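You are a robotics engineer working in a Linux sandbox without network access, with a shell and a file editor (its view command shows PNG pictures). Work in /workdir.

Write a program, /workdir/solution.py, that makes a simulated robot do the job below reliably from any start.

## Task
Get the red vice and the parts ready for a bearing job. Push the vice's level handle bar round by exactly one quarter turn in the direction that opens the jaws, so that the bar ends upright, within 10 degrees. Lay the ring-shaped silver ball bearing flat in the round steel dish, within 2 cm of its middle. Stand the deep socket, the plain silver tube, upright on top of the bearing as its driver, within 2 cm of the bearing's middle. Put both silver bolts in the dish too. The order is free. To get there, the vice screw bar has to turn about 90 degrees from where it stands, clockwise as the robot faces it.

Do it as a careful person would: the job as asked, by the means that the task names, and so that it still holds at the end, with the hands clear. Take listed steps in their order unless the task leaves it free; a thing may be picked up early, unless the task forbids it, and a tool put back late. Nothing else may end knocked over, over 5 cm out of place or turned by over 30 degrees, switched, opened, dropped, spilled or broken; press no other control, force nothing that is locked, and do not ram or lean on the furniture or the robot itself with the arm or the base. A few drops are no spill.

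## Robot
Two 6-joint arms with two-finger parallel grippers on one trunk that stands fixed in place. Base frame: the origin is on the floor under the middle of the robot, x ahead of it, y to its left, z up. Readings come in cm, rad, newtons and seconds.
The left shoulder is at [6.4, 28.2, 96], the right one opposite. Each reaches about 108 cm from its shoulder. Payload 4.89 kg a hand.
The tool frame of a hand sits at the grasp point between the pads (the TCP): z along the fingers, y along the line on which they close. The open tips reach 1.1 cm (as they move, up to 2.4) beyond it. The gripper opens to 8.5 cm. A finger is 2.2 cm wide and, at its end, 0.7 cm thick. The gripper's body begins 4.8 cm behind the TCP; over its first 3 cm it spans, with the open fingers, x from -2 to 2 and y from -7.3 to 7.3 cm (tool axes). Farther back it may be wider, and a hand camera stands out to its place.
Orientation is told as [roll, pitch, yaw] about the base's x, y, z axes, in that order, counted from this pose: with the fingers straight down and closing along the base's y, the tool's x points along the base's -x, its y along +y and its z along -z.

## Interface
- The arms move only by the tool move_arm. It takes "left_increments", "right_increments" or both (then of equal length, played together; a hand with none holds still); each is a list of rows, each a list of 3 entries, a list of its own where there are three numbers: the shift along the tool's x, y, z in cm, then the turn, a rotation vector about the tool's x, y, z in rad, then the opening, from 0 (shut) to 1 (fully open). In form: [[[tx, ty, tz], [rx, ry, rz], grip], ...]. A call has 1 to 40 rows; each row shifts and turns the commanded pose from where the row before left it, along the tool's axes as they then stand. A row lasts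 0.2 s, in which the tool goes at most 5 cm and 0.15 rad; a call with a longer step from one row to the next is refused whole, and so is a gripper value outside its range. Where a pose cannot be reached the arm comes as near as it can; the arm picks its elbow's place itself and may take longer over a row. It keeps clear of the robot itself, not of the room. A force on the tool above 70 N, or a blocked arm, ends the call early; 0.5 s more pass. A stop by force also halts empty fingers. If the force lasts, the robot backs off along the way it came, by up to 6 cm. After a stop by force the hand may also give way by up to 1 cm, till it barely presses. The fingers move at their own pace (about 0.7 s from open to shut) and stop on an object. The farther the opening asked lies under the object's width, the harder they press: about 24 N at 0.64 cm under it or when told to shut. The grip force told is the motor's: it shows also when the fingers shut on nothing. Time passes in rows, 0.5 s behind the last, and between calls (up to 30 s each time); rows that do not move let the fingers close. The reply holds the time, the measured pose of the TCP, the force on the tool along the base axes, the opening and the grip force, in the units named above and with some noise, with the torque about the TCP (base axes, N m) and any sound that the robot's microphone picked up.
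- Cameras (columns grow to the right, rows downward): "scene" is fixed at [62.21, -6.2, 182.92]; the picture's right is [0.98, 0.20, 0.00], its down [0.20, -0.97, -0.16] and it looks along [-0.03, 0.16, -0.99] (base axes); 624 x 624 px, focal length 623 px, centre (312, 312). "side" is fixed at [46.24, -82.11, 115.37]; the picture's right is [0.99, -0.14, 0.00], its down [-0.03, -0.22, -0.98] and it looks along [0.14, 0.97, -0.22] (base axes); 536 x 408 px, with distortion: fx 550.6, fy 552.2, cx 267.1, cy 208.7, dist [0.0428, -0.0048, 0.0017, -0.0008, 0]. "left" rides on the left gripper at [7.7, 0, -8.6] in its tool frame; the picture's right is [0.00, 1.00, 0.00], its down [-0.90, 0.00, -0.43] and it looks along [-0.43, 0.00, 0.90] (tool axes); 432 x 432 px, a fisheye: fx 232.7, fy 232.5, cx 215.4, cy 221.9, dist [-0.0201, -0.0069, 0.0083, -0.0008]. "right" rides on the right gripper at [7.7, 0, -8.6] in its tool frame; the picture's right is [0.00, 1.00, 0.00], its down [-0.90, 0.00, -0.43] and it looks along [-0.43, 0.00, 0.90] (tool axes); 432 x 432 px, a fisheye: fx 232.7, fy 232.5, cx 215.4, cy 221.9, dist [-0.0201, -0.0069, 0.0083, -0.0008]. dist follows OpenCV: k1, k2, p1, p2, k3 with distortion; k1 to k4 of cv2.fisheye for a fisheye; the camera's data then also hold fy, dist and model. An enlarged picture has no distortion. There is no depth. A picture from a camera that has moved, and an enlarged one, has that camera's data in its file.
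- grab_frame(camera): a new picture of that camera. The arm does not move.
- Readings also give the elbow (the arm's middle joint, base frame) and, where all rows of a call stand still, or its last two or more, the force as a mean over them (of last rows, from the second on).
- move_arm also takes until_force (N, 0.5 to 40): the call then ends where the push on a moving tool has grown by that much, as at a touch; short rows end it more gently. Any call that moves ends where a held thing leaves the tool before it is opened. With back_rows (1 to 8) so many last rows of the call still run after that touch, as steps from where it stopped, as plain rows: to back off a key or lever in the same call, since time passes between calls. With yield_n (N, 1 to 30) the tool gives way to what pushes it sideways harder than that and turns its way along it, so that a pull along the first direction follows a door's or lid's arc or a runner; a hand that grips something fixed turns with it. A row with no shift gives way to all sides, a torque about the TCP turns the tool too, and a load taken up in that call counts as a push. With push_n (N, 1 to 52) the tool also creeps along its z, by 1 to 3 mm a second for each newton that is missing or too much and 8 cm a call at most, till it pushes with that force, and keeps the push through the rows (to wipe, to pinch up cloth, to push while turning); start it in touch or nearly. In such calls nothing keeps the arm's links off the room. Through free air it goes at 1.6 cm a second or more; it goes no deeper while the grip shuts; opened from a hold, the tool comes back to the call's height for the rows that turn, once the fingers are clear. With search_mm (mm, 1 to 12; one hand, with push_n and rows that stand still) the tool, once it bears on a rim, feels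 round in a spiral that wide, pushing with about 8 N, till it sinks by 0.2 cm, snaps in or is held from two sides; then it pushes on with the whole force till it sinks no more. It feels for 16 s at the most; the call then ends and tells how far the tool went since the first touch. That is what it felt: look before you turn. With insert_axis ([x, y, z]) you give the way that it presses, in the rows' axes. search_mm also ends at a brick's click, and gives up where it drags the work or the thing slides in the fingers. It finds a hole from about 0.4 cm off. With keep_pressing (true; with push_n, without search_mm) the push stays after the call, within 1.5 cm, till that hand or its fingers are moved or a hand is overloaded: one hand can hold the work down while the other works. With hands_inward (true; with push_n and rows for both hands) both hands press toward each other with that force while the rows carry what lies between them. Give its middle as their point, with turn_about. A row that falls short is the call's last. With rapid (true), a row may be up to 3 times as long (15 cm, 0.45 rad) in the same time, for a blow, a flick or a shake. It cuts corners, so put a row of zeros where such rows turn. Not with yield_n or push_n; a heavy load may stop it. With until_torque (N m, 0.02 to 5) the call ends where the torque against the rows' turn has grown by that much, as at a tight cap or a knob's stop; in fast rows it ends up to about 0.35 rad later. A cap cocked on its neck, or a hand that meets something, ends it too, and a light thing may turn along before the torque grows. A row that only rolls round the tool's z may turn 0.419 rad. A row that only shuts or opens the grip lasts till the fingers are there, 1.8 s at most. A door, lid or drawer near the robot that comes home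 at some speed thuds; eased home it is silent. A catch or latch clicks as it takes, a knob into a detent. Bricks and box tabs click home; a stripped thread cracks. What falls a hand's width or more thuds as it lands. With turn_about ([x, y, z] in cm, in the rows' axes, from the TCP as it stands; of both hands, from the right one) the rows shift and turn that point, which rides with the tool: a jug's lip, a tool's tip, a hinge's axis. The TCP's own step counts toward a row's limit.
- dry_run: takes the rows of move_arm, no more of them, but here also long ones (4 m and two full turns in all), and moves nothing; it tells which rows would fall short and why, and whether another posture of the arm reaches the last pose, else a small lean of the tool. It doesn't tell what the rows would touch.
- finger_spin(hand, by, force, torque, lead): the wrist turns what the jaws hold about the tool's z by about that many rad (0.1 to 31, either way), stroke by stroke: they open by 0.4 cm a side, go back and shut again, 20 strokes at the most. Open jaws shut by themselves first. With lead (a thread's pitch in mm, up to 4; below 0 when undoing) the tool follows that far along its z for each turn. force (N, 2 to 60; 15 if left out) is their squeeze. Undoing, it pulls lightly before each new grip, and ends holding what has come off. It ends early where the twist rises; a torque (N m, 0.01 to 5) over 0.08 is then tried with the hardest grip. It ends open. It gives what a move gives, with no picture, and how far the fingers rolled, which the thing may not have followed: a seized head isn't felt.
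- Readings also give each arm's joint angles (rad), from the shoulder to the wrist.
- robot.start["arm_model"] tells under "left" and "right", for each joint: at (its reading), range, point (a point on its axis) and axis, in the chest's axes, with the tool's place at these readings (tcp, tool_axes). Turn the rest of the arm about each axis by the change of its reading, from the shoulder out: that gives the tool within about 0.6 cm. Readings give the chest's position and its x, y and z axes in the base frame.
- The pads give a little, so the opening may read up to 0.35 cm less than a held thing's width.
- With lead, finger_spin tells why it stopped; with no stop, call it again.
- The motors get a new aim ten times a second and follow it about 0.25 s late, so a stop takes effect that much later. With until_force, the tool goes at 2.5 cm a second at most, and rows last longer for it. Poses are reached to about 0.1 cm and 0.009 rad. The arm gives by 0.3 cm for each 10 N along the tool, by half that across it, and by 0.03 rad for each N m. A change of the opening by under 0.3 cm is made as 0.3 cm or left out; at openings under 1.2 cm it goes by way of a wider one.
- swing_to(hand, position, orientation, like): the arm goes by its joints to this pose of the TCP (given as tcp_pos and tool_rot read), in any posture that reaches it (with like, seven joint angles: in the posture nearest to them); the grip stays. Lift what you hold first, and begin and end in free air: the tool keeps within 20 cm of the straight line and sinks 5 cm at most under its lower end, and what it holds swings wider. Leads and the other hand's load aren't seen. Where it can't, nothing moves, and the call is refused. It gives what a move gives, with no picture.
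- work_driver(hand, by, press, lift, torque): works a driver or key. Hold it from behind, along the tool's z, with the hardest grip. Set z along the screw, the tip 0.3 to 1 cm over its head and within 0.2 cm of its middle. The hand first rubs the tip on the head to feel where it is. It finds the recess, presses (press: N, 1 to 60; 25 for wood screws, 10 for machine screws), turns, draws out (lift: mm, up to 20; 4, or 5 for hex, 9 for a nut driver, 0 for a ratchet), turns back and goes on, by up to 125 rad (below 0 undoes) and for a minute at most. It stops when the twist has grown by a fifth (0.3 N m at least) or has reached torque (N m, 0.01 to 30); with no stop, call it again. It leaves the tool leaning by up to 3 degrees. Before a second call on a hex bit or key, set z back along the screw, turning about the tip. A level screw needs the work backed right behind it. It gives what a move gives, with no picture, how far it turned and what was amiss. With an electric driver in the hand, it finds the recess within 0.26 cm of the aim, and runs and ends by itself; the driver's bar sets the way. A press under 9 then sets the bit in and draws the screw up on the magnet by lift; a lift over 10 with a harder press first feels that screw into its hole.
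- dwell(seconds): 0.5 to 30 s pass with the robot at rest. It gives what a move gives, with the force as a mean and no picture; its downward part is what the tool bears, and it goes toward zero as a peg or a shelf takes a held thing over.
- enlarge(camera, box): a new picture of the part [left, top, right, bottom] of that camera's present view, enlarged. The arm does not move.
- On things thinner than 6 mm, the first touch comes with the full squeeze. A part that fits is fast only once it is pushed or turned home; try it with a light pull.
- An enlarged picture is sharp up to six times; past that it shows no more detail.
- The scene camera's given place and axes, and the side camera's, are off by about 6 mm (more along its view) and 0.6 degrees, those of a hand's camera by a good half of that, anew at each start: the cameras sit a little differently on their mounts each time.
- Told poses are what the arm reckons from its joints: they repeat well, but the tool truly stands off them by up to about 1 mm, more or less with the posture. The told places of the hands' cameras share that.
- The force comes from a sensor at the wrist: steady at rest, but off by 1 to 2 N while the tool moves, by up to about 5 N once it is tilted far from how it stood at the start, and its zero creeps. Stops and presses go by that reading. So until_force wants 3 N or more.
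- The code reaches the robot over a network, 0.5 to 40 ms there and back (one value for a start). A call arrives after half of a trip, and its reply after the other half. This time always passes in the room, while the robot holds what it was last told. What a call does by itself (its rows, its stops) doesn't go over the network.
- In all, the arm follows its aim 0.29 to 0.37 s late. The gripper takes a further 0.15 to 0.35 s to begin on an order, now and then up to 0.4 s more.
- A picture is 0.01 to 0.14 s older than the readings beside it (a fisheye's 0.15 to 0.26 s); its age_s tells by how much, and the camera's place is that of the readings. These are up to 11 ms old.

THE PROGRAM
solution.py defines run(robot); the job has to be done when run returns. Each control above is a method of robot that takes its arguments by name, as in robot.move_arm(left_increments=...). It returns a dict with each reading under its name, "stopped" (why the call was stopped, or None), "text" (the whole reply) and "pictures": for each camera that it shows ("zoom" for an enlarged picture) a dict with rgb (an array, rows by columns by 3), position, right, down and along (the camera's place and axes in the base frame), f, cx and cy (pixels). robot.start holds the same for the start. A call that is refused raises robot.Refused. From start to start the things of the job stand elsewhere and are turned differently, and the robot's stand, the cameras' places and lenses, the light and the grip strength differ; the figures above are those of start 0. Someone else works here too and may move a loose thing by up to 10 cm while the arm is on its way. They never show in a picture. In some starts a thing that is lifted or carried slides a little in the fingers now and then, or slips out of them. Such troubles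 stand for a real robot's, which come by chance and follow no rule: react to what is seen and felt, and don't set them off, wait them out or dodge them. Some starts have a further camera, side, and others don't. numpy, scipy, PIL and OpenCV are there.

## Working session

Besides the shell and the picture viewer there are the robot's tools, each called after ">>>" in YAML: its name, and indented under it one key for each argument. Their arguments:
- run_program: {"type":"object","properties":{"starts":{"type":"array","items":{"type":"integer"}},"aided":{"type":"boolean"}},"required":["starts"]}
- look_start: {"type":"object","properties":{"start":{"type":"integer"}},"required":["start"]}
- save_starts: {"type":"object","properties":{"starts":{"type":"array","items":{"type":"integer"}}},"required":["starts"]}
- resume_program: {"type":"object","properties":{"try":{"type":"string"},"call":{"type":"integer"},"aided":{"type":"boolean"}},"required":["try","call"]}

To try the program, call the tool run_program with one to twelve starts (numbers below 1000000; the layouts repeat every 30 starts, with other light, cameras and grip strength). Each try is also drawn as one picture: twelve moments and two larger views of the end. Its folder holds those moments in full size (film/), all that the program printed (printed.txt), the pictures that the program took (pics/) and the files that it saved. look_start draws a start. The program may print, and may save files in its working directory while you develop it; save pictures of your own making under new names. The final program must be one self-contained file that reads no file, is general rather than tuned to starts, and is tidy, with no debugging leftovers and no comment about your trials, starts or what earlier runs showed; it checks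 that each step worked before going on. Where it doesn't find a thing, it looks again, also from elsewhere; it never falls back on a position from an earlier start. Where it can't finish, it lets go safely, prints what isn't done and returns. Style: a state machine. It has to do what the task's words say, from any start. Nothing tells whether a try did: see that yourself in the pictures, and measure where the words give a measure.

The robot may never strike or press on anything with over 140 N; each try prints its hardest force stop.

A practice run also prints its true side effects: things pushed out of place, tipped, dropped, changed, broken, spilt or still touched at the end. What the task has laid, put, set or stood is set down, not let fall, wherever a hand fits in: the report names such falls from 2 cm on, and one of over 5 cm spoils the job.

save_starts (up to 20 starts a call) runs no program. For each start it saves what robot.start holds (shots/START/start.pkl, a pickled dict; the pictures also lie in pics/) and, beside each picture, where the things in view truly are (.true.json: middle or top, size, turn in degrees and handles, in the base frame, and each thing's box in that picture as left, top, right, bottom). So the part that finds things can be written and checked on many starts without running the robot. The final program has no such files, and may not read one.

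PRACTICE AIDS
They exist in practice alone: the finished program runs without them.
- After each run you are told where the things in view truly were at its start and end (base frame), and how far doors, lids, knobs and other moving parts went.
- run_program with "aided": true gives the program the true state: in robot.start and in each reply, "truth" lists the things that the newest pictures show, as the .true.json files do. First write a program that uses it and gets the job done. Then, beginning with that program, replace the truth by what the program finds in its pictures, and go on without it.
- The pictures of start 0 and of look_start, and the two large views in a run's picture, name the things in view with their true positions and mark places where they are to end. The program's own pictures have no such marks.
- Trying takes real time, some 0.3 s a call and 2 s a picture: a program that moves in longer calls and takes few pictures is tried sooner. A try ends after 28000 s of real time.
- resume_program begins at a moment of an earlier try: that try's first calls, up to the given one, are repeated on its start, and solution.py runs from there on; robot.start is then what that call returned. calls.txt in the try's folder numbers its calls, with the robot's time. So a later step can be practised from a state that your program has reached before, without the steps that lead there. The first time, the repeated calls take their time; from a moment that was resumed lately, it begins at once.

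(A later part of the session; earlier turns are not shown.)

```bash
cd /workdir && wc -l src/*.py && cat src/00_head.py src/10_camera.py src/30_world.py
```

```text
  105 src/00_head.py
  120 src/10_camera.py
  358 src/30_world.py
  320 src/40_plan.py
  308 src/50_eyes.py
  405 src/60_job.py
 1616 total
"""Get the vice and the parts ready for a bearing job.

A state machine (class Job) calibrates the cameras on the bench's grain, pushes the vice's bar
round and then moves one part at a time, looking at the whole bench again after each, until the
pictures show the job done.

Units are cm, rad and N. A pose is [x, y, z, roll, pitch, yaw] of a TCP in the base frame.
"""
from collections import Counter
from dataclasses import dataclass, field, replace
from enum import Enum, auto
from functools import lru_cache
from itertools import product

import cv2
import numpy as np
from scipy import ndimage
from scipy.optimize import least_squares
from scipy.spatial import KDTree
from scipy.spatial.transform import Rotation

# Sizes of the things of the job.
BEARING_RADIUS, BEARING_HEIGHT = 2.0, 1.2
SOCKET_RADIUS, SOCKET_LENGTH = 1.25, 6.0
BOLT_LENGTH, SHANK_RADIUS, HEAD_RADIUS, HEAD_LENGTH, BOLT_AXIS_HEIGHT = 5.8, 0.5, 0.98, 0.7, 0.85
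DISH_RADIUS, DISH_HEIGHT, DISH_FLOOR_RADIUS, DISH_FLOOR_HEIGHT = 7.6, 4.2, 6.3, 1.4
BAR_HALF_LENGTH, BAR_RADIUS, BAR_HEIGHT, HUB_RADIUS = 7.6, 0.45, 4.6, 1.3
# The vice as blocks from the middle of its bar: (from, to) along the screw, half width, top above the bench.
VICE_BLOCKS = [(6.5, 19.3, 7.6, 1.6), (15.0, 17.6, 7.3, 2.4), (10.0, 19.8, 4.1, 7.4), (4.4, 10.0, 7.4, 11.7),
               (1.7, 12.5, 4.1, 11.7), (-1.4, 1.7, 1.4, 13.0)]
CLUTTER_HEIGHTS = (9.5, 14.5)  # least and most that is assumed of other things; only the grinder stands higher
GRINDER_HEIGHT = 22.5
WANTED = {"bolt": 2, "bearing": 1, "socket": 1}

FULL_OPENING = 8.5
WIDEST_ANGLE = 1.05  # off its axis that a camera is used
UP = np.array([0.0, 0.0, 1.0])


# ---------------------------------------------------------------------------------------------
# Geometry

def axes_of(poses):
    """The tool's x, y and z axes (columns) at one pose or many."""
    angles = np.asarray(poses, float)[..., 3:]
    return Rotation.from_euler("xyz", angles).as_matrix() @ np.diag([-1.0, 1.0, -1.0])


def level(heading):
    """The level unit vector(s) with this heading."""
    return np.stack([np.cos(heading), np.sin(heading), np.zeros_like(heading, float)], -1)


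def heading_of(vector):
    return np.arctan2(vector[..., 1], vector[..., 0])


def wrapped(angle):
    return (angle + np.pi) % (2 * np.pi) - np.pi


def apart(a, b):
    """Distance in the plane of the bench."""
    return np.linalg.norm(np.asarray(a)[..., :2] - np.asarray(b)[..., :2], axis=-1)


def moved(pose, shift):
    return np.asarray(pose, float) + np.r_[shift, 0, 0, 0]


def combinations(*choices):
    """Every combination of the choices, as one array for each."""
    return np.array(list(product(*choices)), float).T


def unit(vector):
    return vector / (np.linalg.norm(vector) + 1e-9)


def ring(centre, axis, radius, towards=None, spread=np.pi):
    """A circle as rows [point, tangent], or its arc that spreads so far to either side of a direction."""
    first = np.linalg.svd(axis[None])[2][1] if towards is None else unit(towards - (towards @ axis) * axis)
    second = np.cross(axis, first)
    turn = np.linspace(-spread, spread, 4 + int(20 * spread * radius))[:, None]
    return np.c_[centre + radius * (np.cos(turn) * first + np.sin(turn) * second),
                 np.cos(turn) * second - np.sin(turn) * first]


def line(start, end):
    """A straight line as rows [point, tangent]."""
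    points = np.linspace(start, end, 2 + int(10 * np.linalg.norm(end - start)))
    return np.c_[points, np.tile(unit(end - start), (len(points), 1))]


def flanks(start, end, radius, eye):
    """The two straight edges of a cylinder's outline."""
    side = radius * unit(np.cross(end - start, eye - start))
    return np.r_[line(start + side, end + side), line(start - side, end - side)]


def rims(start, end, radius, eye):
    """What the eye sees of the circles at a cylinder's ends."""
    axis = unit(end - start)
    return np.concatenate([ring(centre, axis, radius, eye - centre, np.pi if (eye - centre) @ outward > 0 else np.pi / 2)
                           for centre, outward in ((start, -axis), (end, axis))])


# ---------------------------------------------------------------------------------------------
# Cameras

class View:
    """A picture and its camera. The fix (shift, rotation vector) corrects the camera's told place."""

    def __init__(self, picture, fix=np.zeros(6), blind=None):
        self.picture, self.rgb = picture, picture["rgb"]
        self.usable = np.pad(np.ones(np.subtract(self.rgb.shape[:2], 4), bool), 2)
        if blind is not None:
            self.usable &= ~blind
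        told = np.array([picture["right"], picture["down"], picture["along"]], float)
        self.position = picture["position"] + fix[:3] @ told
        self.axes = Rotation.from_rotvec(fix[3:]).as_matrix().T @ told

    def pixels(self, points):
        """Column and row of each point; far outside the picture if it is not in front of the camera."""
        picture = self.picture
        x, y, z = np.moveaxis((points - self.position) @ self.axes.T, -1, 0)
        off_axis = np.arctan2(np.hypot(x, y), z)
        if picture.get("model") == "fisheye":
            scale = off_axis * np.polyval([*picture["dist"][::-1], 1], off_axis ** 2) / (np.hypot(x, y) + 1e-9)
        else:
            scale = 1 / np.maximum(z, 1e-3)
        pixels = np.stack([picture["f"] * scale * x + picture["cx"],
                           picture.get("fy", picture["f"]) * scale * y + picture["cy"]], -1) - 0.5
        return np.where(off_axis[..., None] < WIDEST_ANGLE, pixels, -1e4)

    def shows(self, points, mask=True):
        """Which points are in the picture, and within the mask if there is one."""
        pixels = np.clip(np.round(self.pixels(points)).astype(int), 0, np.array(self.usable.shape[::-1]) - 1)
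        return (self.usable & mask)[pixels[..., 1], pixels[..., 0]]

    def sharpness(self, point):
        """Pixels to a cm at this point."""
        return self.picture["f"] / np.linalg.norm(point - self.position)

    def on_plane(self, points, origin, normal=UP):
        """Where the rays through the points meet a plane."""
        rays = points - self.position
        return self.position + rays * (((origin - self.position) @ normal) / (rays @ normal))[..., None]

    def colours(self, points, scale):
        """The picture at a grid of points, smoothed to suit that many points to a cm."""
        blur = 0.4 * self.sharpness(points.mean((0, 1))) / scale
        image = self.rgb.astype(np.float32)
        if blur > 0.5:
            image = cv2.GaussianBlur(image, (0, 0), blur)
        return cv2.remap(image, self.pixels(points).astype(np.float32), None, cv2.INTER_LINEAR,
                         borderMode=cv2.BORDER_REPLICATE)


def grid_round(centre, half, scale, plane=np.eye(3)):
    """A grid of points round the centre; its columns go along the plane's first axis, its rows along the second."""
    columns, rows = np.round(np.broadcast_to(half, 2) * scale)
    return centre + np.stack(np.meshgrid(np.arange(-columns, columns + 1), np.arange(-rows, rows + 1)), -1) @ plane[:2] / scale


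def grain_features(view, centre, half):
    """Marks in the bench's grain: their places, their rays in the camera's axes and their descriptors."""
    scale = 8
    grid = grid_round(centre, half, scale)
    grey = np.log(view.colours(grid, 2 * scale).sum(2) + 10)
    grain = cv2.GaussianBlur(grey, (0, 0), 1) - cv2.GaussianBlur(grey, (0, 0), 12)
    grain = np.clip(128 + 500 * grain, 0, 255).astype(np.uint8)
    sift = cv2.SIFT_create(contrastThreshold=0.02)
    found = sift.detect(grain, cv2.erode(view.shows(grid).astype(np.uint8), np.ones((9, 9))))
    marks, descriptors = sift.compute(grain, [cv2.KeyPoint(*mark.pt, mark.size, 0, mark.response, mark.octave)
                                              for mark in {mark.pt: mark for mark in found}.values()])
    places = grid[0, 0] + np.array([[*mark.pt, 0.25] for mark in marks]).reshape(-1, 3) / scale - 0.25 / scale
    return places, (places - view.position) @ view.axes.T, descriptors


class Calibration:
    """The cameras' fixes and the bench's height that make pictures from many places agree on its grain."""
    CAMERAS = ("left", "right", "scene")
    SPREAD = np.repeat([0.3, 0.005, 0.3, 0.005, 0.6, 0.01], 3)  # of the fixes

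    def __init__(self, shots, centre, half):
        self.shots, self.pairs = shots, []
        self.values = np.r_[np.zeros(18), centre[2]]
        features = [grain_features(View(picture), centre, half) for _, picture in shots]
        for i, j in zip(*np.triu_indices(len(shots), 1)):
            (places, rays, marks), (other_places, other_rays, other_marks) = features[i], features[j]
            if shots[i][0] == shots[j][0] == "scene" or min(len(places), len(other_places)) < 5:
                continue
            matches = [(a.queryIdx, a.trainIdx) for a, b in cv2.BFMatcher().knnMatch(marks, other_marks, 2)
                       if a.distance < 0.7 * b.distance and apart(places[a.queryIdx], other_places[a.trainIdx]) < 6]
            if matches:
                first, second = np.transpose(matches)
                self.pairs.append((i, j, rays[first], other_rays[second]))

    @property
    def height(self):
        return self.values[18]

    def fix(self, camera):
        return self.values[6 * self.CAMERAS.index(camera):][:6]

    def places(self, values):
        """Where each mark lies according to the first and to the second picture that shows it."""
        views = [View(picture, values[6 * self.CAMERAS.index(camera):][:6]) for camera, picture in self.shots]
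        return np.concatenate([[views[k].on_plane(views[k].position + rays @ views[k].axes, values[18] * UP)[:, :2]
                                for k, rays in ((i, first), (j, second))] for i, j, first, second in self.pairs], 1)

    def solve(self, height=None):
        """Fit the fixes, and the height unless it is given. Returns the marks on which the pictures agree."""
        def residuals(values, weights):
            gaps = np.subtract(*self.places(values)) * weights[:, None]
            return np.r_[gaps.ravel() / 0.2, values[:18] / self.SPREAD, 0 if height is None else 500 * (values[18] - height)]

        for tolerance in (2, 1, 0.5, 0.25, 0.12, 0.08, 0.08):
            weights = 1 / (1 + (apart(*self.places(self.values)) / tolerance) ** 2)
            self.values = least_squares(residuals, self.values, args=[weights], x_scale=np.r_[self.SPREAD, 1], max_nfev=2).x
        first, second = self.places(self.values)
        marks = first[apart(first, second) < 0.15]
        marks = marks[KDTree(marks).query_ball_point(marks, 3, return_length=True) > 5]
        return np.c_[marks, np.full(len(marks), self.height)]


# ---------------------------------------------------------------------------------------------
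# What stands on the bench

def corner_distance(*excess):
    """Signed distance to a solid, from how far a point is outside it along each of its axes."""
    outside = np.sqrt(sum(np.maximum(e, 0) ** 2 for e in excess))
    return outside + np.minimum(np.maximum.reduce(excess), 0)


@dataclass(eq=False)
class Part:
    """A loose part. Its axis points up if it stands, to the head if it is a bolt, and to the lower end if it leans."""
    kind: str
    centre: np.ndarray
    axis: np.ndarray
    score: float = 1.0
    covered: bool = False  # a bearing with the socket on it
    mouth_seen: bool = False  # a fallen socket whose axis is known to point to its open end

    @classmethod
    def resting(cls, kind, place, axis=UP):
        part = cls(kind, place, axis)
        return replace(part, centre=place + part.rest_height * UP)

    @property
    def lying(self):
        return abs(self.axis[2]) < 0.7

    @property
    def fallen(self):
        return self.kind == "socket" and self.lying

    @property
    def leaning(self):
        return self.lying and bool(abs(self.axis[2]) > 0.3)

    @property
    def looks(self):
        return "fallen" if self.fallen else self.kind

    @property
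    def width(self):
        return 2 * {"bearing": BEARING_RADIUS, "socket": SOCKET_RADIUS, "bolt": SHANK_RADIUS}[self.kind]

    @property
    def rest_height(self):
        """Height of its middle above what it rests on."""
        _, half, radius = self.cylinders()[0]
        return BOLT_AXIS_HEIGHT if self.kind == "bolt" else half * abs(self.axis[2]) + radius * np.hypot(*self.axis[:2])

    def same_as(self, other):
        return self.looks == other.looks and apart(self.centre, other.centre) < 1.2

    def turned(self, angle):
        return replace(self, axis=Rotation.from_euler("z", angle).apply(self.axis))

    def cylinders(self):
        """Its shape: (middle along the axis, half length, radius) of each cylinder."""
        if self.kind == "bolt":
            return [(0, BOLT_LENGTH / 2, SHANK_RADIUS), ((BOLT_LENGTH - HEAD_LENGTH) / 2, HEAD_LENGTH / 2, HEAD_RADIUS)]
        return [(0, (BEARING_HEIGHT if self.kind == "bearing" else SOCKET_LENGTH) / 2, self.width / 2)]

    def distance(self, points):
        offset = points - self.centre
        along = offset @ self.axis
        across = np.sqrt(np.maximum((offset ** 2).sum(-1) - along ** 2, 0))
        return np.minimum.reduce([corner_distance(abs(along - middle) - half, across - radius)
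                                  for middle, half, radius in self.cylinders()])

    def surface(self):
        """Points spread over its surface."""
        first, second = np.linalg.svd(self.axis[None])[2][1:]
        points = []
        for middle, half, radius in self.cylinders():
            along, turn = combinations(np.linspace(middle - half, middle + half, 2 + int(half)),
                                       np.linspace(0, 2 * np.pi, 4 + int(6 * radius), endpoint=False))
            points.append(np.outer(along, self.axis)
                          + radius * (np.outer(np.cos(turn), first) + np.outer(np.sin(turn), second)))
        return self.centre + np.concatenate(points)

    def features(self, eye):
        """What it shows to the eye: groups of sharp edges, and groups of broad bright streaks."""
        axis, half = self.axis, self.cylinders()[0][1]
        start, end = self.centre - half * axis, self.centre + half * axis
        if self.kind == "bearing":
            pairs = [(BEARING_RADIUS, 1.65)] + [(1.25, 0.85)] * (not self.covered)
            return [np.concatenate([ring(end, axis, radius) for radius in pair]) for pair in pairs], []
        if self.kind == "bolt":
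            neck = end - HEAD_LENGTH * axis
            crest = ring(start, axis, SHANK_RADIUS, eye - self.centre, 0.8)
            thread = np.concatenate([crest + np.r_[shift, 0, 0, 0] for shift in np.linspace(0, neck - start, 30)])
            return [thread, np.r_[rims(neck, end, 0.9, eye), flanks(neck, end, 0.9, eye)]], np.array_split(line(start, neck), 2)
        if self.lying:
            ends = [ring(centre, axis, SOCKET_RADIUS, eye - centre, 1.3) for centre in (start, end)]
            return ends + np.array_split(flanks(start, end, SOCKET_RADIUS, eye), 2), []
        return [ring(end, axis, SOCKET_RADIUS), ring(end, axis, SOCKET_RADIUS - 0.3)], []


@dataclass(eq=False)
class Dish:
    centre: np.ndarray  # of its foot
    score: float = 1.0
    rim_only: bool = False

    def features(self, eye):
        rim = ring(self.centre + DISH_HEIGHT * UP, UP, DISH_RADIUS - 0.05)
        floor = ring(self.centre + (DISH_FLOOR_HEIGHT - 0.15) * UP, UP, DISH_FLOOR_RADIUS + 0.15)
        return np.array_split(rim, 3) if self.rim_only else [rim, floor], []


@dataclass(eq=False)
class Vice:
    centre: np.ndarray  # of the bar
    heading: float  # of the screw, away from the robot
    angle: float = 0.0  # of the bar, clockwise from level
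    score: float = 1.0

    def local(self, points):
        """Coordinates along the screw and to the left of it, and the height above the bench."""
        offset = points - self.centre
        return offset @ level(self.heading), offset @ level(self.heading + np.pi / 2), offset[..., 2] + BAR_HEIGHT

    def distance(self, points):
        along, left, height = self.local(points)
        return np.minimum.reduce([
            corner_distance(abs(along - (near + far) / 2) - (far - near) / 2, abs(left) - half, height - top)
            for near, far, half, top in VICE_BLOCKS])

    def bar_point(self, angle, left, up=0.0):
        """A point that turns with the bar: left and up from the hub while the bar is level."""
        across = left * np.cos(angle) - up * np.sin(angle)
        height = left * np.sin(angle) + up * np.cos(angle)
        return self.centre + np.multiply.outer(across, level(self.heading + np.pi / 2)) + np.multiply.outer(height, UP)

    def features(self, eye):
        screw = HUB_RADIUS * level(self.heading)
        hub = self.centre - screw, self.centre + screw, HUB_RADIUS, eye
        rods = [flanks(*self.bar_point(self.angle, side * np.array([1.8, BAR_HALF_LENGTH - 0.8])), BAR_RADIUS, eye)
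                for side in (-1, 1)]
        knobs = [ring(end, unit(eye - end), 0.6) for end in self.bar_point(self.angle, BAR_HALF_LENGTH * np.array([-1, 1]))]
        return rods + [np.concatenate([flanks(*hub), rims(*hub), *knobs])], []


@dataclass(eq=False)
class Clutter:
    """Distances to everything else that stands tall on the bench, on a 1 cm grid."""
    corner: np.ndarray
    distances: np.ndarray

    def distance(self, points):
        cells = np.moveaxis(points - self.corner, -1, 0)
        within = ndimage.map_coordinates(self.distances, cells, order=1, mode="nearest")
        return corner_distance(within, cells[2] - self.distances.shape[2] + 1)


@dataclass(eq=False)
class World:
    """What is known of the bench and the things on it."""
    bench: float = None  # height of its top
    outline: np.ndarray = None  # polygon within which it is known to be
    vice: Vice = None
    clutter: Clutter = None
    dish: np.ndarray = None  # the middle of its foot
    parts: list = field(default_factory=list)

    def of_kind(self, kind):
        return [part for part in self.parts if part.kind == kind]

    def first(self, kind):
        return next(iter(self.of_kind(kind)), None)

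    def missing(self):
        return [kind for kind, count in WANTED.items() if len(self.of_kind(kind)) < count]

    def in_dish(self, point):
        return self.dish is not None and apart(point, self.dish) < DISH_RADIUS - 0.5

    def ground(self, point):
        """The place on the bench, or on the dish's floor, under a point."""
        return np.r_[point[:2], self.bench + DISH_FLOOR_HEIGHT * self.in_dish(point)]

    def inside_edge(self, point):
        return cv2.pointPolygonTest(self.outline, (float(point[0]), float(point[1])), True)

    def dish_distance(self, points):
        radius, height = apart(points, self.dish), points[..., 2] - self.bench
        slope = np.arctan2(DISH_RADIUS - 0.2 - DISH_FLOOR_RADIUS, DISH_HEIGHT - DISH_FLOOR_HEIGHT)
        inner = (DISH_FLOOR_RADIUS - radius) * np.cos(slope) + (height - DISH_FLOOR_HEIGHT) * np.sin(slope)
        return np.maximum(inner, corner_distance(radius - DISH_RADIUS, height - DISH_HEIGHT))

    def distance(self, points):
        """Distance to the nearest thing on the bench. Each counts as solid down to the bench."""
        gaps = np.full(points.shape[:-1], 50.0)
        for thing in [self.vice, self.clutter] + self.parts:
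            if thing is not None:
                gaps = np.minimum(gaps, thing.distance(points))
        return gaps if self.dish is None else np.minimum(gaps, self.dish_distance(points))


# ---------------------------------------------------------------------------------------------
# The gripper and the arms

def tip_reach(opening):
    """How far the fingertips stand beyond the TCP."""
    return np.sqrt(5.75 ** 2 - (opening / 2 - 0.55) ** 2) - 3.3


def tip_drop(axes, opening):
    """How far the lowest corner of the fingertips hangs under the point midway between them."""
    return 1.1 * abs(axes[..., 2, 0]) + (opening / 2 + 0.7) * abs(axes[..., 2, 1])


@lru_cache
def gripper_shape(opening):
    """Balls [x, y, z, radius] in the tool frame that cover the gripper; on the fingers they are points."""
    half, tip = opening / 2, tip_reach(opening)
    knuckle, elbow = (half + 3.2, tip - 4.1, 1.4), (6.7, -6.0 - 0.3 * opening, 1.4)
    outlines = [  # corners (y, z, half width in x), spacing, points across, radius
        ([(half, tip, 1.1), (half + 0.7, tip, 1.1), (half + 1.25, tip - 0.75, 1.1), knuckle], 0.5, 5, 0.0),
        ([(half, tip - 0.9, 1.1), (half, tip - 3.5, 1.1)], 1.0, 2, 0.0),
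        ([(half + 0.6, tip - 4.0, 1.5), (1.3, -7.4, 1.5)], 1.2, 2, 0.6),
        ([knuckle, elbow], 1.0, 3, 0.2)]
    balls = []
    for corners, spacing, across, radius in outlines:
        for a, b in zip(corners, corners[1:]):
            for y, z, x in np.linspace(a, b, 2 + int(np.linalg.norm(np.subtract(a, b)) / spacing)):
                balls += [(share * x, side * y, z, radius) for share in np.linspace(-1, 1, across) for side in (-1, 1)]
    balls += [(x, y, -5.4, 0.8) for x in (-1.2, 1.2) for y in (-1.5, 0, 1.5)]  # palm
    balls += [(3.2 * np.cos(a), 3.2 * np.sin(a), -9.9, 1.0) for a in np.arange(12) * np.pi / 6]  # body
    balls += [(0, 0, z, 4.5) for z in (-13, -16, -19)]
    balls += [(-4.5, y, z, 1.2) for y in (-1.7, 0, 1.7) for z in (-8.3, -10.5)]  # connector box
    balls += [(8.2, 0, -9.6, 2.4), (5.3, 0, -11.4, 1.3)]  # camera
    return np.unique(np.round(balls, 3), axis=0)


def path(stations, step):
    """Poses through the stations, a row apart."""
    poses = [stations[0]]
    for station in stations[1:]:
        change = station - poses[-1]
        count = max(1.0, np.linalg.norm(change[:3]) / step, abs(change[3:]).sum() / 0.13)
        poses += list(np.linspace(poses[-1], station, int(np.ceil(count)) + 1)[1:])
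    return np.array(poses)


class Link:
    """The robot and its latest readings."""

    def __init__(self, robot):
        self.robot, self.reading = robot, robot.start

    def move(self, **arguments):
        self.reading = self.robot.move_arm(**arguments)
        return self.reading["stopped"]


class Arm:
    UPPER, FORE, OFFSET, WRIST, HAND = 42.5, 39.2, 13.3, 10.0, 24.2  # link lengths
    LINK_RADIUS, FORE_BULK = 5.0, 1.6  # of the balls that cover the links, and what the forearm needs more underneath
    STRETCH = 81.4  # farthest from shoulder to wrist with the elbow still a little bent

    def __init__(self, link, name):
        self.link, self.name, self.side = link, name, 1 if name == "left" else -1
        start = link.robot.start
        self.base = np.add(start["chest position"], start["arm_model"][name]["point"][0])
        self.park = np.r_[self.base + [44, 0, 18], 0, 0, 0]
        self.grip = 1.0

    @property
    def width(self):
        return self.link.reading[self.name + "_width"]

    @property
    def force(self):
        return np.array(self.link.reading[self.name + "_force"])

    @property
    def pose(self):
        """The measured pose, its yaw counted through the turn of the last joint."""
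        reading = self.link.reading
        pose = np.r_[reading[self.name + "_tcp_pos"], reading[self.name + "_tool_rot"]]
        joints = reading[self.name + "_joint angles"]
        yaw = self.side * (joints[6] - joints[0])
        pose[5] = yaw + wrapped(pose[5] - yaw)
        return pose

    def unwound(self, poses):
        """The poses with each yaw counted within half a turn of the arm's own heading."""
        poses = np.array(poses, float)
        ahead = heading_of(poses[..., :3] - self.base) + 0.15 * self.side
        poses[..., 5] = ahead + wrapped(poses[..., 5] - ahead)
        return poses

    def posture(self, poses, spare=0.0):
        """For each pose: whether the arm reaches it with so much to spare, and balls that cover its links there."""
        axes = axes_of(poses)
        tool = axes[:, :, 2]
        outer = poses[:, :3] - self.HAND * tool
        heading = heading_of(outer - self.base) + self.side * np.arcsin(
            np.minimum(self.OFFSET / apart(outer, self.base), 1))
        ahead, normal = level(heading), level(heading + np.pi / 2)
        link = np.cross(tool, normal)
        link /= np.linalg.norm(link, axis=1, keepdims=True)
        inner = outer - self.WRIST * link
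        end = inner + self.side * self.OFFSET * normal
        out, up = ((end - self.base) * ahead).sum(1), end[:, 2] - self.base[2]
        stretch = np.hypot(out, up)
        rise = np.arctan2(up, out) + np.arccos(np.clip(
            (stretch ** 2 + self.UPPER ** 2 - self.FORE ** 2) / (2 * stretch * self.UPPER), -1, 1))
        elbow = self.base + self.UPPER * (np.cos(rise)[:, None] * ahead + np.sin(rise)[:, None] * UP)
        twist = np.arctan2((link * axes[:, :, 1]).sum(1), -(link * axes[:, :, 0]).sum(1))
        reached = ((stretch < self.STRETCH - spare) & (stretch > 25) & (abs(twist) < 2.8) & (abs(poses[:, 5] - heading) < 2.9)
                   & (self.side * outer[:, 1] > -24))
        balls = [outer, outer + 4 * tool, (outer + inner) / 2, inner, inner - 2.5 * link, (inner + end) / 2,
                 end + 2.5 * self.side * normal]
        balls += [end + share * (elbow - end) - self.FORE_BULK * UP for share in np.arange(0, 0.7, 0.1)]
        return reached, np.stack(balls, 1)

    def clearance(self, world, poses, opening, load=None):
        """Least gap between the things on the bench and the arm, its gripper and the load (points in
        the tool frame) at each pose; minus infinity where the arm doesn't reach."""
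        reached, links = self.posture(poses)
        result = np.full(len(poses), -np.inf)
        shape = gripper_shape(opening)
        if load is not None:
            shape = np.r_[shape, np.c_[load, np.zeros(len(load))]]
        radii = np.r_[shape[:, 3], np.full(links.shape[1], self.LINK_RADIUS)]
        for batch in np.array_split(np.flatnonzero(reached), 1 + reached.sum() // 200):
            if len(batch):
                hand = poses[batch, None, :3] + shape[:, :3] @ axes_of(poses[batch]).transpose(0, 2, 1)
                points = np.concatenate([hand, links[batch]], 1)
                gaps = world.distance(points)
                gaps = np.where(radii > 0, np.minimum(gaps, points[..., 2] - world.bench), gaps)
                result[batch] = (gaps - radii).min(1)
        return result

    def move(self, *goals, step=4.0, touch=None):
        """Go through the goals and come to rest. With touch (N), stop where the tool meets that force.
        Returns why the move stopped early, or None."""
        poses = path([self.pose, *goals], step)
        axes = axes_of(poses)
        rows = [[(axes[i].T @ (poses[i + 1, :3] - poses[i, :3])).tolist(),
                 Rotation.from_matrix(axes[i].T @ axes[i + 1]).as_rotvec().tolist(), self.grip]
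                for i in range(len(poses) - 1)]
        rows += [[[0, 0, 0], [0, 0, 0], self.grip]] * 2
        options = {"until_force": touch} if touch else {}
        for first in range(0, len(rows), 40):
            stopped = self.link.move(**{self.name + "_increments": rows[first:first + 40]}, **options)
            if stopped:
                return stopped
        short = abs(self.pose - poses[-1])
        return "fell short" if short[:3].max() > 0.7 or short[3:].max() > 0.08 else None

    def open_to(self, opening):
        self.grip = min(1.0, opening / FULL_OPENING)
        self.link.move(**{self.name + "_increments": [[[0, 0, 0], [0, 0, 0], self.grip]] * 4})
```

```bash
cd /workdir && cat src/40_plan.py src/50_eyes.py
```

```text
# ---------------------------------------------------------------------------------------------
# Planning grasps, set-downs and the ways between them

TIP_GAP = 0.2  # left under the fingertips where they take a low part
SOCKET_GRIP_HEIGHT = 2.2  # of the fingertips above the foot of a standing socket
RELEASE_PLAY = 0.8  # by how much the fingers open to let go
HOVER = 7.0  # the hand looks from this far above a grasp or a set-down
CARRY_HEIGHT = 3.6  # of a held part above where it is taken or set down


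class Style(Enum):
    """How a part is taken."""
    ACROSS = auto()  # by its sides, to be set down as it stood
    STAND_UP = auto()  # a fallen socket by its sides, to be turned upright
    ENDWISE = auto()  # a fallen socket by its ends, where there is no room beside it


def crowding(clearance):
    """The cost of a small clearance."""
    return np.where(clearance > 0.05, 1 / np.clip(clearance, 0.05, 2.0) - 0.5, np.inf)


@dataclass(eq=False)
class Hold:
    """A part in the fingers."""
    part: Part  # in the tool frame
    roll: float  # of the tool when the part is to be set down
    pitch: float

    @classmethod
    def taken(cls, part, pose, style):
        axes = axes_of(pose)
        held = replace(part, centre=(part.centre - pose[:3]) @ axes, axis=part.axis @ axes)
        return cls(held, pose[3], pose[4] + (style is Style.STAND_UP) * np.pi / 2)

    @property
    def width(self):
        """How far the part keeps the fingers apart."""
        return SOCKET_LENGTH if abs(self.part.axis[1]) > 0.7 else self.part.width

    @property
    def down(self):
        """The way down in the tool frame when the part is to be set down."""
        return -UP @ axes_of([0, 0, 0, self.roll, self.pitch, 0])

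    @property
    def slack(self):
        """How far a socket can slide down without leaving the fingers. The flat parts would drop out at once."""
        tips = np.array([0, 0, tip_reach(self.width)])
        return ((tips - self.part.surface()) @ self.down).max() if self.part.kind == "socket" else 0.0

    def load(self):
        """Points in the tool frame that cover the part, also if it has slid."""
        return np.concatenate([self.part.surface() + slide * self.down for slide in {0.0, 0.85 * self.slack}])

    def lifted(self, pose):
        """The pose raised to the height at which the part is carried."""
        return moved(pose, max(CARRY_HEIGHT, self.slack + 0.8) * UP)

    def part_at(self, pose):
        axes = axes_of(pose)
        return replace(self.part, centre=pose[:3] + axes @ self.part.centre, axis=axes @ self.part.axis)

    def poses(self, places, yaws, rolls=None):
        """The poses that rest the part on these places, or the fingertips if they would get there first."""
        poses = np.zeros((len(yaws), 6))
        poses[:, 3], poses[:, 4], poses[:, 5] = self.roll if rolls is None else rolls, self.pitch, yaws
        axes = axes_of(poses)
        poses[:, :3] = places + self.part_at(poses[0]).rest_height * UP - axes @ self.part.centre
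        tips = poses[:, 2] + axes[:, 2, 2] * tip_reach(self.width) - tip_drop(axes, self.width + RELEASE_PLAY)
        poses[:, 2] += np.maximum(places[:, 2] - tips, 0)
        return poses

    def yaw_for(self, heading):
        """The yaw of the tool at which a lying part has this heading."""
        return heading - heading_of(self.part_at(np.array([0, 0, 0, self.roll, self.pitch, 0])).axis)


@dataclass(eq=False)
class Move:
    """One part taken by one arm to the dish, or to a free place on the bench."""
    arm: Arm
    part: Part
    style: Style
    grasp: np.ndarray
    opening: float
    hold: Hold
    to_dish: bool
    place: np.ndarray
    cost: float
    replans: int = 0


@dataclass(eq=False)
class Planner:
    world: World
    arms: list
    failures: list = field(default_factory=list)  # poses at which a grasp or a set-down went wrong
    spots: dict = field(default_factory=dict)  # what bolt_spots has worked out, by the dish's place and contents

    def without(self, *parts):
        """A planner for the bench as it would be without these parts."""
        return replace(self, world=replace(self.world, parts=[part for part in self.world.parts if part not in parts]))

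    def nearest_first(self):
        return sorted(self.arms, key=lambda arm: apart(arm.base, self.world.dish))

    def dish_arm(self):
        return self.nearest_first()[0]

    def costs(self, arm, poses, opening, load=None):
        """The cost of working at each pose, coming straight down from above it."""
        cost = np.full(len(poses), np.inf)
        above = arm.posture(poses, 0.5)[0] & arm.posture(poses + [0, 0, HOVER, 0, 0, 0], 0.5)[0]
        if above.any():
            cost[above] = crowding(arm.clearance(self.world, poses[above], opening, load))
        for failure in self.failures:
            cost += 6 * ((apart(poses, failure) < 1.5) & (abs(wrapped(poses[:, 3:] - failure[3:])).max(1) < 0.2))
        return cost + 0.05 * wrapped(poses[:, 5] - heading_of(poses[:, :3] - arm.base)) ** 2

    def grasps(self, arm, part, style):
        """Ways to take a part, as (cost, pose, opening), the cheapest for each lean of the tool."""
        pitches, ends = np.radians(np.arange(-35, 31, 5)), heading_of(np.array([part.axis, -part.axis]))
        width, lowest = part.width, part.centre[2] - part.rest_height + TIP_GAP  # lowest: of the fingertips
        if style is Style.STAND_UP:  # from its open end, which then comes up
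            yaws = ends[1:] if part.mouth_seen else ends
            roll, pitch, yaw, along = combinations([0], np.radians([-45, -40, -35, -30]), yaws, [0])
        elif style is Style.ENDWISE:
            roll, pitch, yaw, along = combinations([0], pitches, ends + np.pi / 2, [0])
            width, lowest = SOCKET_LENGTH, part.centre[2]
        elif part.lying:
            roll, pitch, yaw, along = combinations(np.radians(np.arange(-12, 13, 4)), pitches, ends, [0, -0.7, -1.4])
            lowest = max(lowest, part.centre[2] - 0.7)
        else:
            roll, pitch, yaw, along = combinations([0], pitches, np.arange(24) * np.pi / 12, [0])
        effort = 8 * pitch ** 2 * (style is not Style.STAND_UP) + 60 * roll ** 2 + abs(along)
        poses = np.c_[np.zeros((len(yaw), 3)), roll, pitch, yaw]
        axes = axes_of(poses)
        tool = axes[:, :, 2]
        points = part.centre + np.outer(along, part.axis) - 0.9 * level(heading_of(tool)) * (style is Style.STAND_UP)
        best = {}
        for play, risk in ((1.7, 0), (0.9, 1.5)):
            tips = lowest + tip_drop(axes, width + play)
            if part.kind == "socket" and not part.lying:
                tips = part.centre[2] - part.rest_height + SOCKET_GRIP_HEIGHT
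                points[:, 2] = tips + 1.3
            poses[:, :3] = points + tool * ((tips - points[:, 2]) / tool[:, 2] - tip_reach(width))[:, None]
            poses = arm.unwound(poses)
            costs = self.costs(arm, poses, width + play) + effort + risk
            for cost, pose in zip(costs, poses.copy()):
                lean = (pose[3], pose[4], part.lying and level(pose[5]) @ part.axis > 0)
                if cost < best.get(lean, [np.inf])[0]:
                    best[lean] = (cost, pose, width + play)
        return sorted(best.values(), key=lambda grasp: grasp[0])

    def bearing_ways(self):
        """The cheapest ways to lay the bearing: their costs, and the points that it and the fingertips then take up."""
        arm, bearing = self.dish_arm(), Part.resting("bearing", self.world.ground(self.world.dish))
        pitch, yaw = combinations(np.radians(np.arange(-35, 36, 5)), np.arange(24) * np.pi / 12)
        poses, opening = np.c_[np.zeros((len(yaw), 4)), pitch, yaw], bearing.width + RELEASE_PLAY
        poses[:, :3] = bearing.centre - axes_of(poses)[:, :, 2] * (tip_reach(bearing.width) - 0.2)
        costs = self.without(*self.world.of_kind("bearing"), *self.world.of_kind("socket")).costs(arm, arm.unwound(poses), opening)
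        costs += 8 * pitch ** 2
        best = np.argmin(costs.reshape(-1, 24), 0) * 24 + np.arange(24)
        tips = gripper_shape(opening)[gripper_shape(opening)[:, 2] > tip_reach(opening) - 2, :3]
        return costs[best], np.array([np.r_[pose[:3] + tips @ axes_of(pose).T, bearing.surface()] for pose in poses[best]])

    def bolt_spots(self):
        """Places and headings for a bolt round the middle of the dish, and what laying the bearing would then cost."""
        world = self.world
        key = (*world.dish, *(part for part in world.parts if world.in_dish(part.centre)))
        if key not in self.spots:
            side, out, along, flip = combinations(np.arange(24) * np.pi / 12, [2.8, 3.1, 3.5, 3.9, 4.3], [-0.8, 0, 0.8], [-1, 1])
            headings = side + flip * np.pi / 2
            places = world.ground(world.dish) + out[:, None] * level(side) + along[:, None] * level(headings)
            costs, points = self.bearing_ways()
            gaps = [Part.resting("bolt", place, level(heading)).distance(points).min(1) for place, heading in zip(places, headings)]
            costs = np.minimum((costs + crowding(np.array(gaps) - 0.1)).min(1), 30)
            keep = costs < costs.min() + 15
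            self.spots[key] = places[keep], headings[keep], costs[keep] - costs.min()
        return self.spots[key]

    def bolt_places(self, hold):
        """Where the bolt leaves the bearing room; if need be with the tool rolled, or from a little above the floor."""
        places, headings, costs = self.bolt_spots()
        index, roll, lift = combinations(range(len(places)), np.radians(np.arange(-24, 25, 6)), [0, 0.6])
        index = index.astype(int)
        poses = hold.poses(places[index], hold.yaw_for(headings[index]), roll)
        poses[:, 2] += lift
        return poses, costs[index] + 6 * (roll - hold.roll) ** 2 + 8 * lift

    def bearing_places(self, hold):
        """In the middle of the dish, or a little off it if that gives the fingers room."""
        yaw, off, towards = combinations(np.arange(24) * np.pi / 12, [0, 0.4, 0.8], np.arange(8) * np.pi / 4)
        keep = (off > 0) | (towards == 0)
        places = self.world.dish + DISH_FLOOR_HEIGHT * UP + level(towards[keep]) * off[keep, None]
        return hold.poses(places, yaw[keep]), 3 * off[keep]

    def socket_places(self, hold):
        yaws = np.arange(24) * np.pi / 12
        top = self.world.first("bearing").centre + BEARING_HEIGHT / 2 * UP
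        return hold.poses(np.tile(top, (len(yaws), 1)), yaws), 0

    def free_places(self, arms, count, near):
        """Open places on the bench that these arms reach with ease, and their costs, the cheapest first."""
        world = self.world
        low, high = world.outline.min(0), world.outline.max(0)
        places = combinations(np.arange(low[0], high[0], 2), np.arange(low[1], high[1], 2), [world.bench]).T
        inside = np.array([world.inside_edge(place) for place in places])
        room = np.minimum(world.distance(places + UP), inside)
        room = np.minimum.reduce([room, apart(places, world.dish) - DISH_RADIUS, world.clutter.distance(places + UP) - 4])
        costs = 0.8 * np.maximum(9 - room, 0) + 0.03 * apart(places, near)
        for arm in arms:
            costs += 0.4 * np.maximum(apart(places, arm.base) - 86, 0) + np.maximum(-18 - arm.side * places[:, 1], 0)
        order = [i for i in np.argsort(costs) if room[i] > 4][:count]
        return places[order], costs[order]

    def bench_places(self, arm, hold, near):
        """Where the arm nearest to the dish can take the part on: a bolt along that arm, a fallen socket across it
        or, if its open end is known, with that towards it."""
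        places, costs = self.free_places({arm, self.dish_arm()}, 25, near)
        if not len(places):
            return np.zeros((0, 6)), 0
        index, turn = combinations(range(len(places)), np.arange(12) * np.pi / 6)
        places, costs = places[index.astype(int)], costs[index.astype(int)]
        yaws = turn
        if hold.part_at(np.array([0, 0, 0, hold.roll, hold.pitch, 0])).lying:
            yaws = hold.yaw_for(heading_of(places - self.dish_arm().base) + turn)
            amiss = np.sin(turn) if hold.part.kind == "bolt" else np.cos(turn / 2 if hold.part.mouth_seen else turn)
            costs = costs + 2 * amiss ** 2
        return hold.poses(places, yaws), costs

    def set_down(self, arm, hold, to_dish, near, limit=np.inf):
        """The cheapest pose in which to set the held part down and its cost; None and the limit if none costs less."""
        planner = self
        if not to_dish:
            poses, effort = self.bench_places(arm, hold, near)
        elif hold.part.kind == "socket":
            poses, effort = self.socket_places(hold)
            planner = self.without(*self.world.of_kind("bearing"))
        else:
            poses, effort = self.bolt_places(hold) if hold.part.kind == "bolt" else self.bearing_places(hold)
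        poses, best = arm.unwound(poses), None
        effort = effort + 0.1 * abs(poses[:, 5] - near[5])
        for batch in np.array_split(np.argsort(effort), 1 + len(poses) // 300):
            if not len(batch) or effort[batch[0]] >= limit:
                break
            costs = planner.costs(arm, poses[batch], hold.width + RELEASE_PLAY, hold.part.surface()) + effort[batch]
            if costs.min() < limit:
                best, limit = poses[batch[np.argmin(costs)]], costs.min()
        return best, limit

    def best_move(self, arm, part, to_dish, style, limit):
        """The cheapest move of this kind, if it costs less than the limit."""
        best, others = None, self.without(part)
        for cost, grasp, opening in others.grasps(arm, part, style)[:30]:
            if cost + 0.5 >= limit:
                break
            hold = Hold.taken(part, grasp, style)
            place, more = others.set_down(arm, hold, to_dish, grasp, limit - cost)
            if place is not None and others.route(arm, hold.lifted(grasp), hold.lifted(place), hold.width, hold.load()):
                limit = cost + more
                best = Move(arm, part, style, grasp, opening, hold, to_dish, place, limit)
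        return best

    def cost_after(self, move):
        """The cost of going on from where a move leaves its part: into the dish, or upright if it has fallen."""
        part, least = move.hold.part_at(move.place), np.inf
        style = Style.STAND_UP if part.fallen else Style.ACROSS
        for arm in self.nearest_first():
            onward = self.without(move.part).best_move(arm, part, not part.fallen, style, least)
            least = onward.cost if onward else least
        return least

    def plan(self, part, to_dish):
        """The best next move for a part: onto the bench, or to the dish, be it by way of the bench."""
        if part.fallen:  # each way: straight into the dish or not, style, extra cost
            ways = [(False, Style.STAND_UP, 0)] * (not self.world.in_dish(part.centre))
            ways += [(False, Style.ACROSS, 10)] + [(False, Style.ENDWISE, 13)] * (not part.leaning)
< truncated lines 282-375 >
...er(best, 2 * cells + 1))
    peaks = peaks[np.argsort(-best[tuple(peaks.T)])[:count]]
    return [replace(guesses[turn[row, column]], score=best[row, column],
                    centre=centre + np.array([column - half, row - half]) @ plane[:2] / cells) for row, column in peaks]


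def is_sure(part):
    return part.score > SURE_SCORE[part.looks]


def find_parts(view, guess, half, count=1, expected=False):
    """Parts like the guess that the view shows within half (cm) of it, the best first. They may be turned any way,
    unless the part is expected there as guessed: then a fainter match will do."""
    def turned(part, angles):
        return [part.turned(angle) for angle in np.radians(angles)] if part.axis[:2].any() else [part]

    if view is None:
        return []
    least = LEAST_SCORE[guess.looks] * (0.6 if expected else 1)
    rough = search(view, turned(guess, range(-20, 21, 10) if expected else range(0, 360, 10)), half, count)
    found = [search(view, turned(part, [-6, -3, 0, 3, 6]), 0.6, fine=True)[0] for part in rough if part.score > least / 2]
    return sorted((part for part in found if part.score > least), key=lambda part: -part.score)


def with_mouth(view, socket):
    """The fallen socket with its axis to its open end, from whether the end towards the camera is dark."""
    near = socket.axis * np.sign(socket.axis @ (view.position - socket.centre))
    face = grid_round(socket.centre + SOCKET_LENGTH / 2 * near, 0.5, 10, np.array([np.cross(UP, near), UP]))
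    dark = np.median(view.colours(face, 10)) < 0.55 * np.median(view.colours(grid_round(socket.centre, 5, 4), 4))
    return replace(socket, axis=near if dark else -near, mouth_seen=True)


def colour_masks(view, marks):
    """Where a view shows wood, red paint and green paint, judged against its colour at marks on the bench."""
    image = np.log(cv2.GaussianBlur(view.rgb.astype(np.float32), (0, 0), 1) + 4)
    tint = image[..., :2] - image[..., 1:]
    columns, rows = np.round(view.pixels(marks[view.shows(marks)])).astype(int).T
    tint -= np.median(tint[rows, columns], 0)
    brown = (tint[..., 0] > -0.13) & (tint[..., 0] < 0.35) & (tint[..., 1] > -0.15)
    green = ndimage.binary_dilation(ndimage.binary_opening(tint[..., 0] < -0.25), iterations=2)
    return {"wood": ndimage.binary_opening(brown, np.ones((3, 3))), "red": tint[..., 0] > 0.5,
            "green": ndimage.binary_fill_holes(green)}


class Overview:
    """Wide views of the bench from several places, the scene camera's first, sorted by colour."""

    def __init__(self, views, marks):
        self.views = [view for view in views if view.shows(marks).sum() > 20]
        self.masks = [colour_masks(view, marks) for view in self.views]
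        self.marks, self.corner = marks, marks.min(0) + [-3, 1, 0]
        self.cells = self.corner + np.moveaxis(np.indices((65, 105, 30)), 0, -1)

    def votes(self, points, colour):
        """For each view: 1 where it shows that colour at a point, -1 where another, 0 where nothing."""
        return np.array([2 * view.shows(points, masks[colour]) - 1 * view.shows(points)
                         for view, masks in zip(self.views, self.masks)])

    def red_middle(self):
        """The middle of the largest red thing on the bench."""
        layer = self.cells[:, :, 5]
        votes = self.votes(layer, "red")
        labels, count = ndimage.label(((votes > 0).sum(0) >= 2) & (votes.sum(0) > 0))
        return layer[labels == 1 + np.bincount(labels.ravel())[1:].argmax()].mean(0) if count else None

    def clutter(self, world):
        """Whatever else stands on the bench: it is where no grain was seen, and hides the wood from most views."""
        cells, height = self.cells, self.cells[..., 2] - world.bench
        known = (world.vice.distance(cells) < 2) | (apart(cells, world.dish) < DISH_RADIUS + 1.5)
        near_grain = KDTree(self.marks).query(cells[:, :, 0])[0] < 3.5
        no_grain = ndimage.distance_transform_edt(near_grain | known[:, :, 0]) < 4.5
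        wood, green = self.votes(cells, "wood"), self.votes(cells, "green")
        low = (height < CLUTTER_HEIGHTS[1]) & ((wood < 0).sum(0) > np.maximum(1, 3 * (wood > 0).sum(0)))
        low &= (wood[0, ..., :1] <= 0) | (wood[..., :1].sum(0) <= 0)  # not where its foot is seen bare
        grinder = (height < GRINDER_HEIGHT) & (green > 0).any(0) & (green >= 0).all(0)
        solid = ndimage.binary_opening((low | grinder) & ~known & no_grain[..., None], np.ones((2, 4, 3)))
        labels, _ = ndimage.label(solid)
        solid &= (np.bincount(labels.ravel())[labels] > 80) & np.isin(labels, labels[height < CLUTTER_HEIGHTS[0]])
        solid |= solid.any(2, keepdims=True) & (height < CLUTTER_HEIGHTS[0])
        solid = np.maximum.accumulate(solid[..., ::-1], 2)[..., ::-1]
        return Clutter(self.corner, ndimage.distance_transform_edt(~solid) - 0.5)


class Eyes:
    """The cameras, and the search for the things of the job."""
    TILE = 8.5  # half the side of a square of the bench that one enlarged picture covers

    def __init__(self, robot, arms, world):
        self.robot, self.arms, self.world = robot, {arm.name: arm for arm in arms}, world
        self.fixes = dict.fromkeys(Calibration.CAMERAS, np.zeros(6))
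        self.blind = {"scene": None} | {name: self.gripper_mask(name) for name in self.arms}
        self.mistakes = []  # parts that a closer look did not bear out

    def start_pose(self, name):
        return np.r_[self.robot.start[name + "_tcp_pos"], self.robot.start[name + "_tool_rot"]]

    def gripper_mask(self, name):
        """The pixels of a hand's camera that its open gripper covers."""
        view, pose, shape = View(self.robot.start["pictures"][name]), self.start_pose(name), gripper_shape(FULL_OPENING)
        mask = np.zeros(view.usable.shape, np.uint8)
        for point, radius in zip(pose[:3] + shape[:, :3] @ axes_of(pose).T, shape[:, 3]):
            if view.shows(point):
                cv2.circle(mask, np.round(view.pixels(point)).astype(int).tolist(), int((radius + 0.6) * view.sharpness(point)), 1, -1)
        return mask > 0

    def view_of(self, camera, picture):
        """The view in one of the camera's whole pictures."""
        return View(picture, self.fixes[camera], self.blind[camera])

    def grab(self, camera):
        return self.robot.grab_frame(camera=camera)["pictures"][camera]

    def outlook(self, camera):
        """The camera's place and axes as they are now, without a new picture."""
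        picture = dict(self.robot.start["pictures"][camera])
        if camera in self.arms:
            then, now = self.start_pose(camera), self.arms[camera].pose
            turn = axes_of(now) @ axes_of(then).T
            picture["position"] = now[:3] + turn @ (picture["position"] - then[:3])
            picture |= {axis: turn @ picture[axis] for axis in ("right", "down", "along")}
        return self.view_of(camera, picture)

    def zoom(self, camera, centre, radius, normal=UP):
        """An enlarged view of a disc, or None if the camera doesn't see it."""
        view = self.outlook(camera)
        pixels = view.pixels(ring(centre, normal, radius)[:, :3])
        pixels = np.clip(pixels[pixels[:, 0] > -1e4], 0, view.usable.shape[::-1]).astype(int)
        if not len(pixels) or np.ptp(pixels, axis=0).min() < 20:
            return None
        box = [*pixels.min(0).tolist(), *pixels.max(0).tolist()]
        return View(self.robot.enlarge(camera=camera, box=box)["pictures"]["zoom"], self.fixes[camera])

    def faces(self, camera, point):
        """Whether the camera looks down on a point steeply enough to make out things there."""
        view = self.outlook(camera)
        return unit(view.position - point)[2] > 0.65 and view.shows(grid_round(point, 5, 0.4)).mean() > 0.3

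    def vice_near(self, camera, red):
        """The vice, by its level bar on the robot's side of its red body."""
        guess = np.r_[red[:2] - [10, 0], self.world.bench + BAR_HEIGHT]
        view = self.zoom(camera, guess, 14)
        if view is None:
            return None
        vice = search(view, [Vice(guess, heading) for heading in np.radians(np.arange(-30, 31, 3))], 6)[0]
        vice = search(view, [replace(vice, heading=vice.heading + turn) for turn in np.radians(np.arange(-2, 3))], 0.5, fine=True)[0]
        return vice if vice.score > 0.3 else None

    def bar_seen(self, camera):
        """The vice with its bar at the angle that a camera in front of it shows, or None."""
        vice = self.world.vice
        plane = np.array([level(vice.heading + np.pi / 2), UP, level(vice.heading)])
        view = self.zoom(camera, vice.centre, 9.5, plane[2])
        if view is None:
            return None
        vice = search(view, [replace(vice, angle=angle) for angle in np.radians(np.arange(-30, 150, 4))], 1.5, plane=plane)[0]
        vice = search(view, [replace(vice, angle=vice.angle + turn) for turn in np.radians(np.arange(-3, 4))], 0.5, 1, True, plane)[0]
        return vice if vice.score > 0.25 else None

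    def dish_near(self, view, place, half, least):
        if view is None:
            return None
        dish = search(view, [Dish(np.r_[place[:2], self.world.bench])], half)[0]
        dish = search(view, [dish], 0.6, fine=True)[0]
        return dish.centre if dish.score > least else None

    def dish_candidates(self, camera):
        """Places worth a closer look for the dish: where it was last, then rings in a whole picture."""
        if self.world.dish is not None:
            yield self.world.dish
        view = self.view_of(camera, self.grab(camera))
        low, high = self.world.outline.min(0), self.world.outline.max(0)
        guess = Dish(np.r_[(low + high) / 2, self.world.bench], rim_only=True)
        yield from (dish.centre for dish in search(view, [guess], (high - low).max() / 2, 5))

    def find_dish(self, camera):
        for place in self.dish_candidates(camera):
            dish = self.dish_near(self.zoom(camera, place + 2 * UP, 10.5), place, 2, 0.4)
            if dish is not None:
                return dish
        return None

    def tiles(self):
        """The middles of squares that cover the bench."""
        low, high = self.world.outline.min(0) - 2, np.minimum(self.world.outline.max(0) + 2, [108, np.inf])
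        counts = np.ceil((high - low) / (2 * self.TILE)).astype(int)
        spans = [np.linspace(a + self.TILE, b - self.TILE, count) for a, b, count in zip(low, high, counts)]
        return list(combinations(*spans, [self.world.bench]).T)

    def find_missing(self, camera, known):
        """Add missing parts to the world: from the dish, from where they were known and from all over the bench.
        A faint match, or an upset part, counts only if nothing better turns up."""
        world, taken, matches = self.world, [], []
        looks = [(world.ground(world.dish), DISH_FLOOR_RADIUS - 0.5)]
        looks += [(world.ground(part.centre), 5) for part in known if not world.in_dish(part.centre)]
        looks += [(tile, self.TILE + 0.5) for tile in self.tiles()]
        for place, half in looks:
            if world.missing() and self.faces(camera, place):
                view = self.zoom(camera, place + UP, 1.3 * half + 3)
                taken.append((view, place, half))
                for kind, axis in (("bearing", UP), ("socket", UP), ("bolt", level(0))):
                    matches += self.matches(view, Part.resting(kind, place, axis), half)
                    self.adopt([(part, seen_in) for part, seen_in in matches if is_sure(part)])
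        for view, place, half in taken:
            for kind, tilt in UPSET_IN_DISH if place[2] > world.bench else [("socket", np.pi / 2)]:
                matches += self.matches(view, Part.resting(kind, place, np.array([np.sin(tilt), 0, np.cos(tilt)])), half)
        self.adopt([(part, view) for part, view in matches if any(part.same_as(other) for other in known)])
        self.adopt(matches)

    def matches(self, view, guess, half):
        """Matches (part, view) within half (cm) of the guess, if a part of its kind is missing."""
        world = self.world
        in_dish = guess.centre[2] - guess.rest_height > world.bench + DISH_FLOOR_HEIGHT / 2
        found = find_parts(view, guess, half, 4) if guess.kind in world.missing() else []
        return [(part, view) for part in found if world.in_dish(part.centre) == in_dish]

    def adopt(self, matches):
        """Take the best believable matches for the missing parts."""
        world = self.world
        for part, view in sorted(matches, key=lambda match: -match[0].score):
            if part.kind in world.missing() and self.believable(part, view):
                standing_in_dish = part.kind == "socket" and not part.lying and world.in_dish(part.centre)
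                world.parts.append(self.on_bearing(part, view) if standing_in_dish else part)

    def believable(self, part, view):
        """Whether a match is on the bench, and not another thing's edges."""
        world = self.world
        if world.inside_edge(part.centre) < -8 or world.vice.distance(part.centre) < 0:
            return False
        if any(part.same_as(other) for other in self.mistakes):
            return False
        lower_end = part.centre + SOCKET_LENGTH / 2 * part.axis
        if part.fallen and world.in_dish(part.centre) and apart(lower_end, world.dish) > DISH_FLOOR_RADIUS - 0.3:
            return False
        if not is_sure(part):
            sight = part.centre + np.outer(np.arange(25), unit(view.position - part.centre))
            if world.vice.distance(sight).min() < 0.5 or world.clutter.distance(sight).min() < 2:
                return False
        if part.kind == "socket" and not part.lying:  # the bearing's inner ring looks like its top
            top = part.centre + SOCKET_LENGTH / 2 * UP
            return all(apart(view.on_plane(top, other.centre + BEARING_HEIGHT / 2 * UP), other.centre) > 0.8
                       for other in world.of_kind("bearing"))
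        for other in world.parts:
            if other.lying and part.lying and abs(other.axis @ part.axis) > 0.9 and other.distance(part.centre) < 0.2:
                return False
        return all(apart(other.centre, part.centre) > 1 for other in world.parts)

    def on_bearing(self, socket, view):
        """A socket seen standing in the dish, put on top of the bearing if that is under it."""
        world, top = self.world, socket.centre + SOCKET_LENGTH / 2 * UP
        raised = replace(socket, centre=view.on_plane(top, top + BEARING_HEIGHT * UP) - SOCKET_LENGTH / 2 * UP)
        if "bearing" in world.missing():
            world.parts += find_parts(view, replace(Part.resting("bearing", world.ground(raised.centre)), covered=True), 1.8)
        bearing = world.first("bearing")
        return raised if bearing and apart(bearing.centre, raised.centre) < BEARING_RADIUS + 0.3 else socket
```

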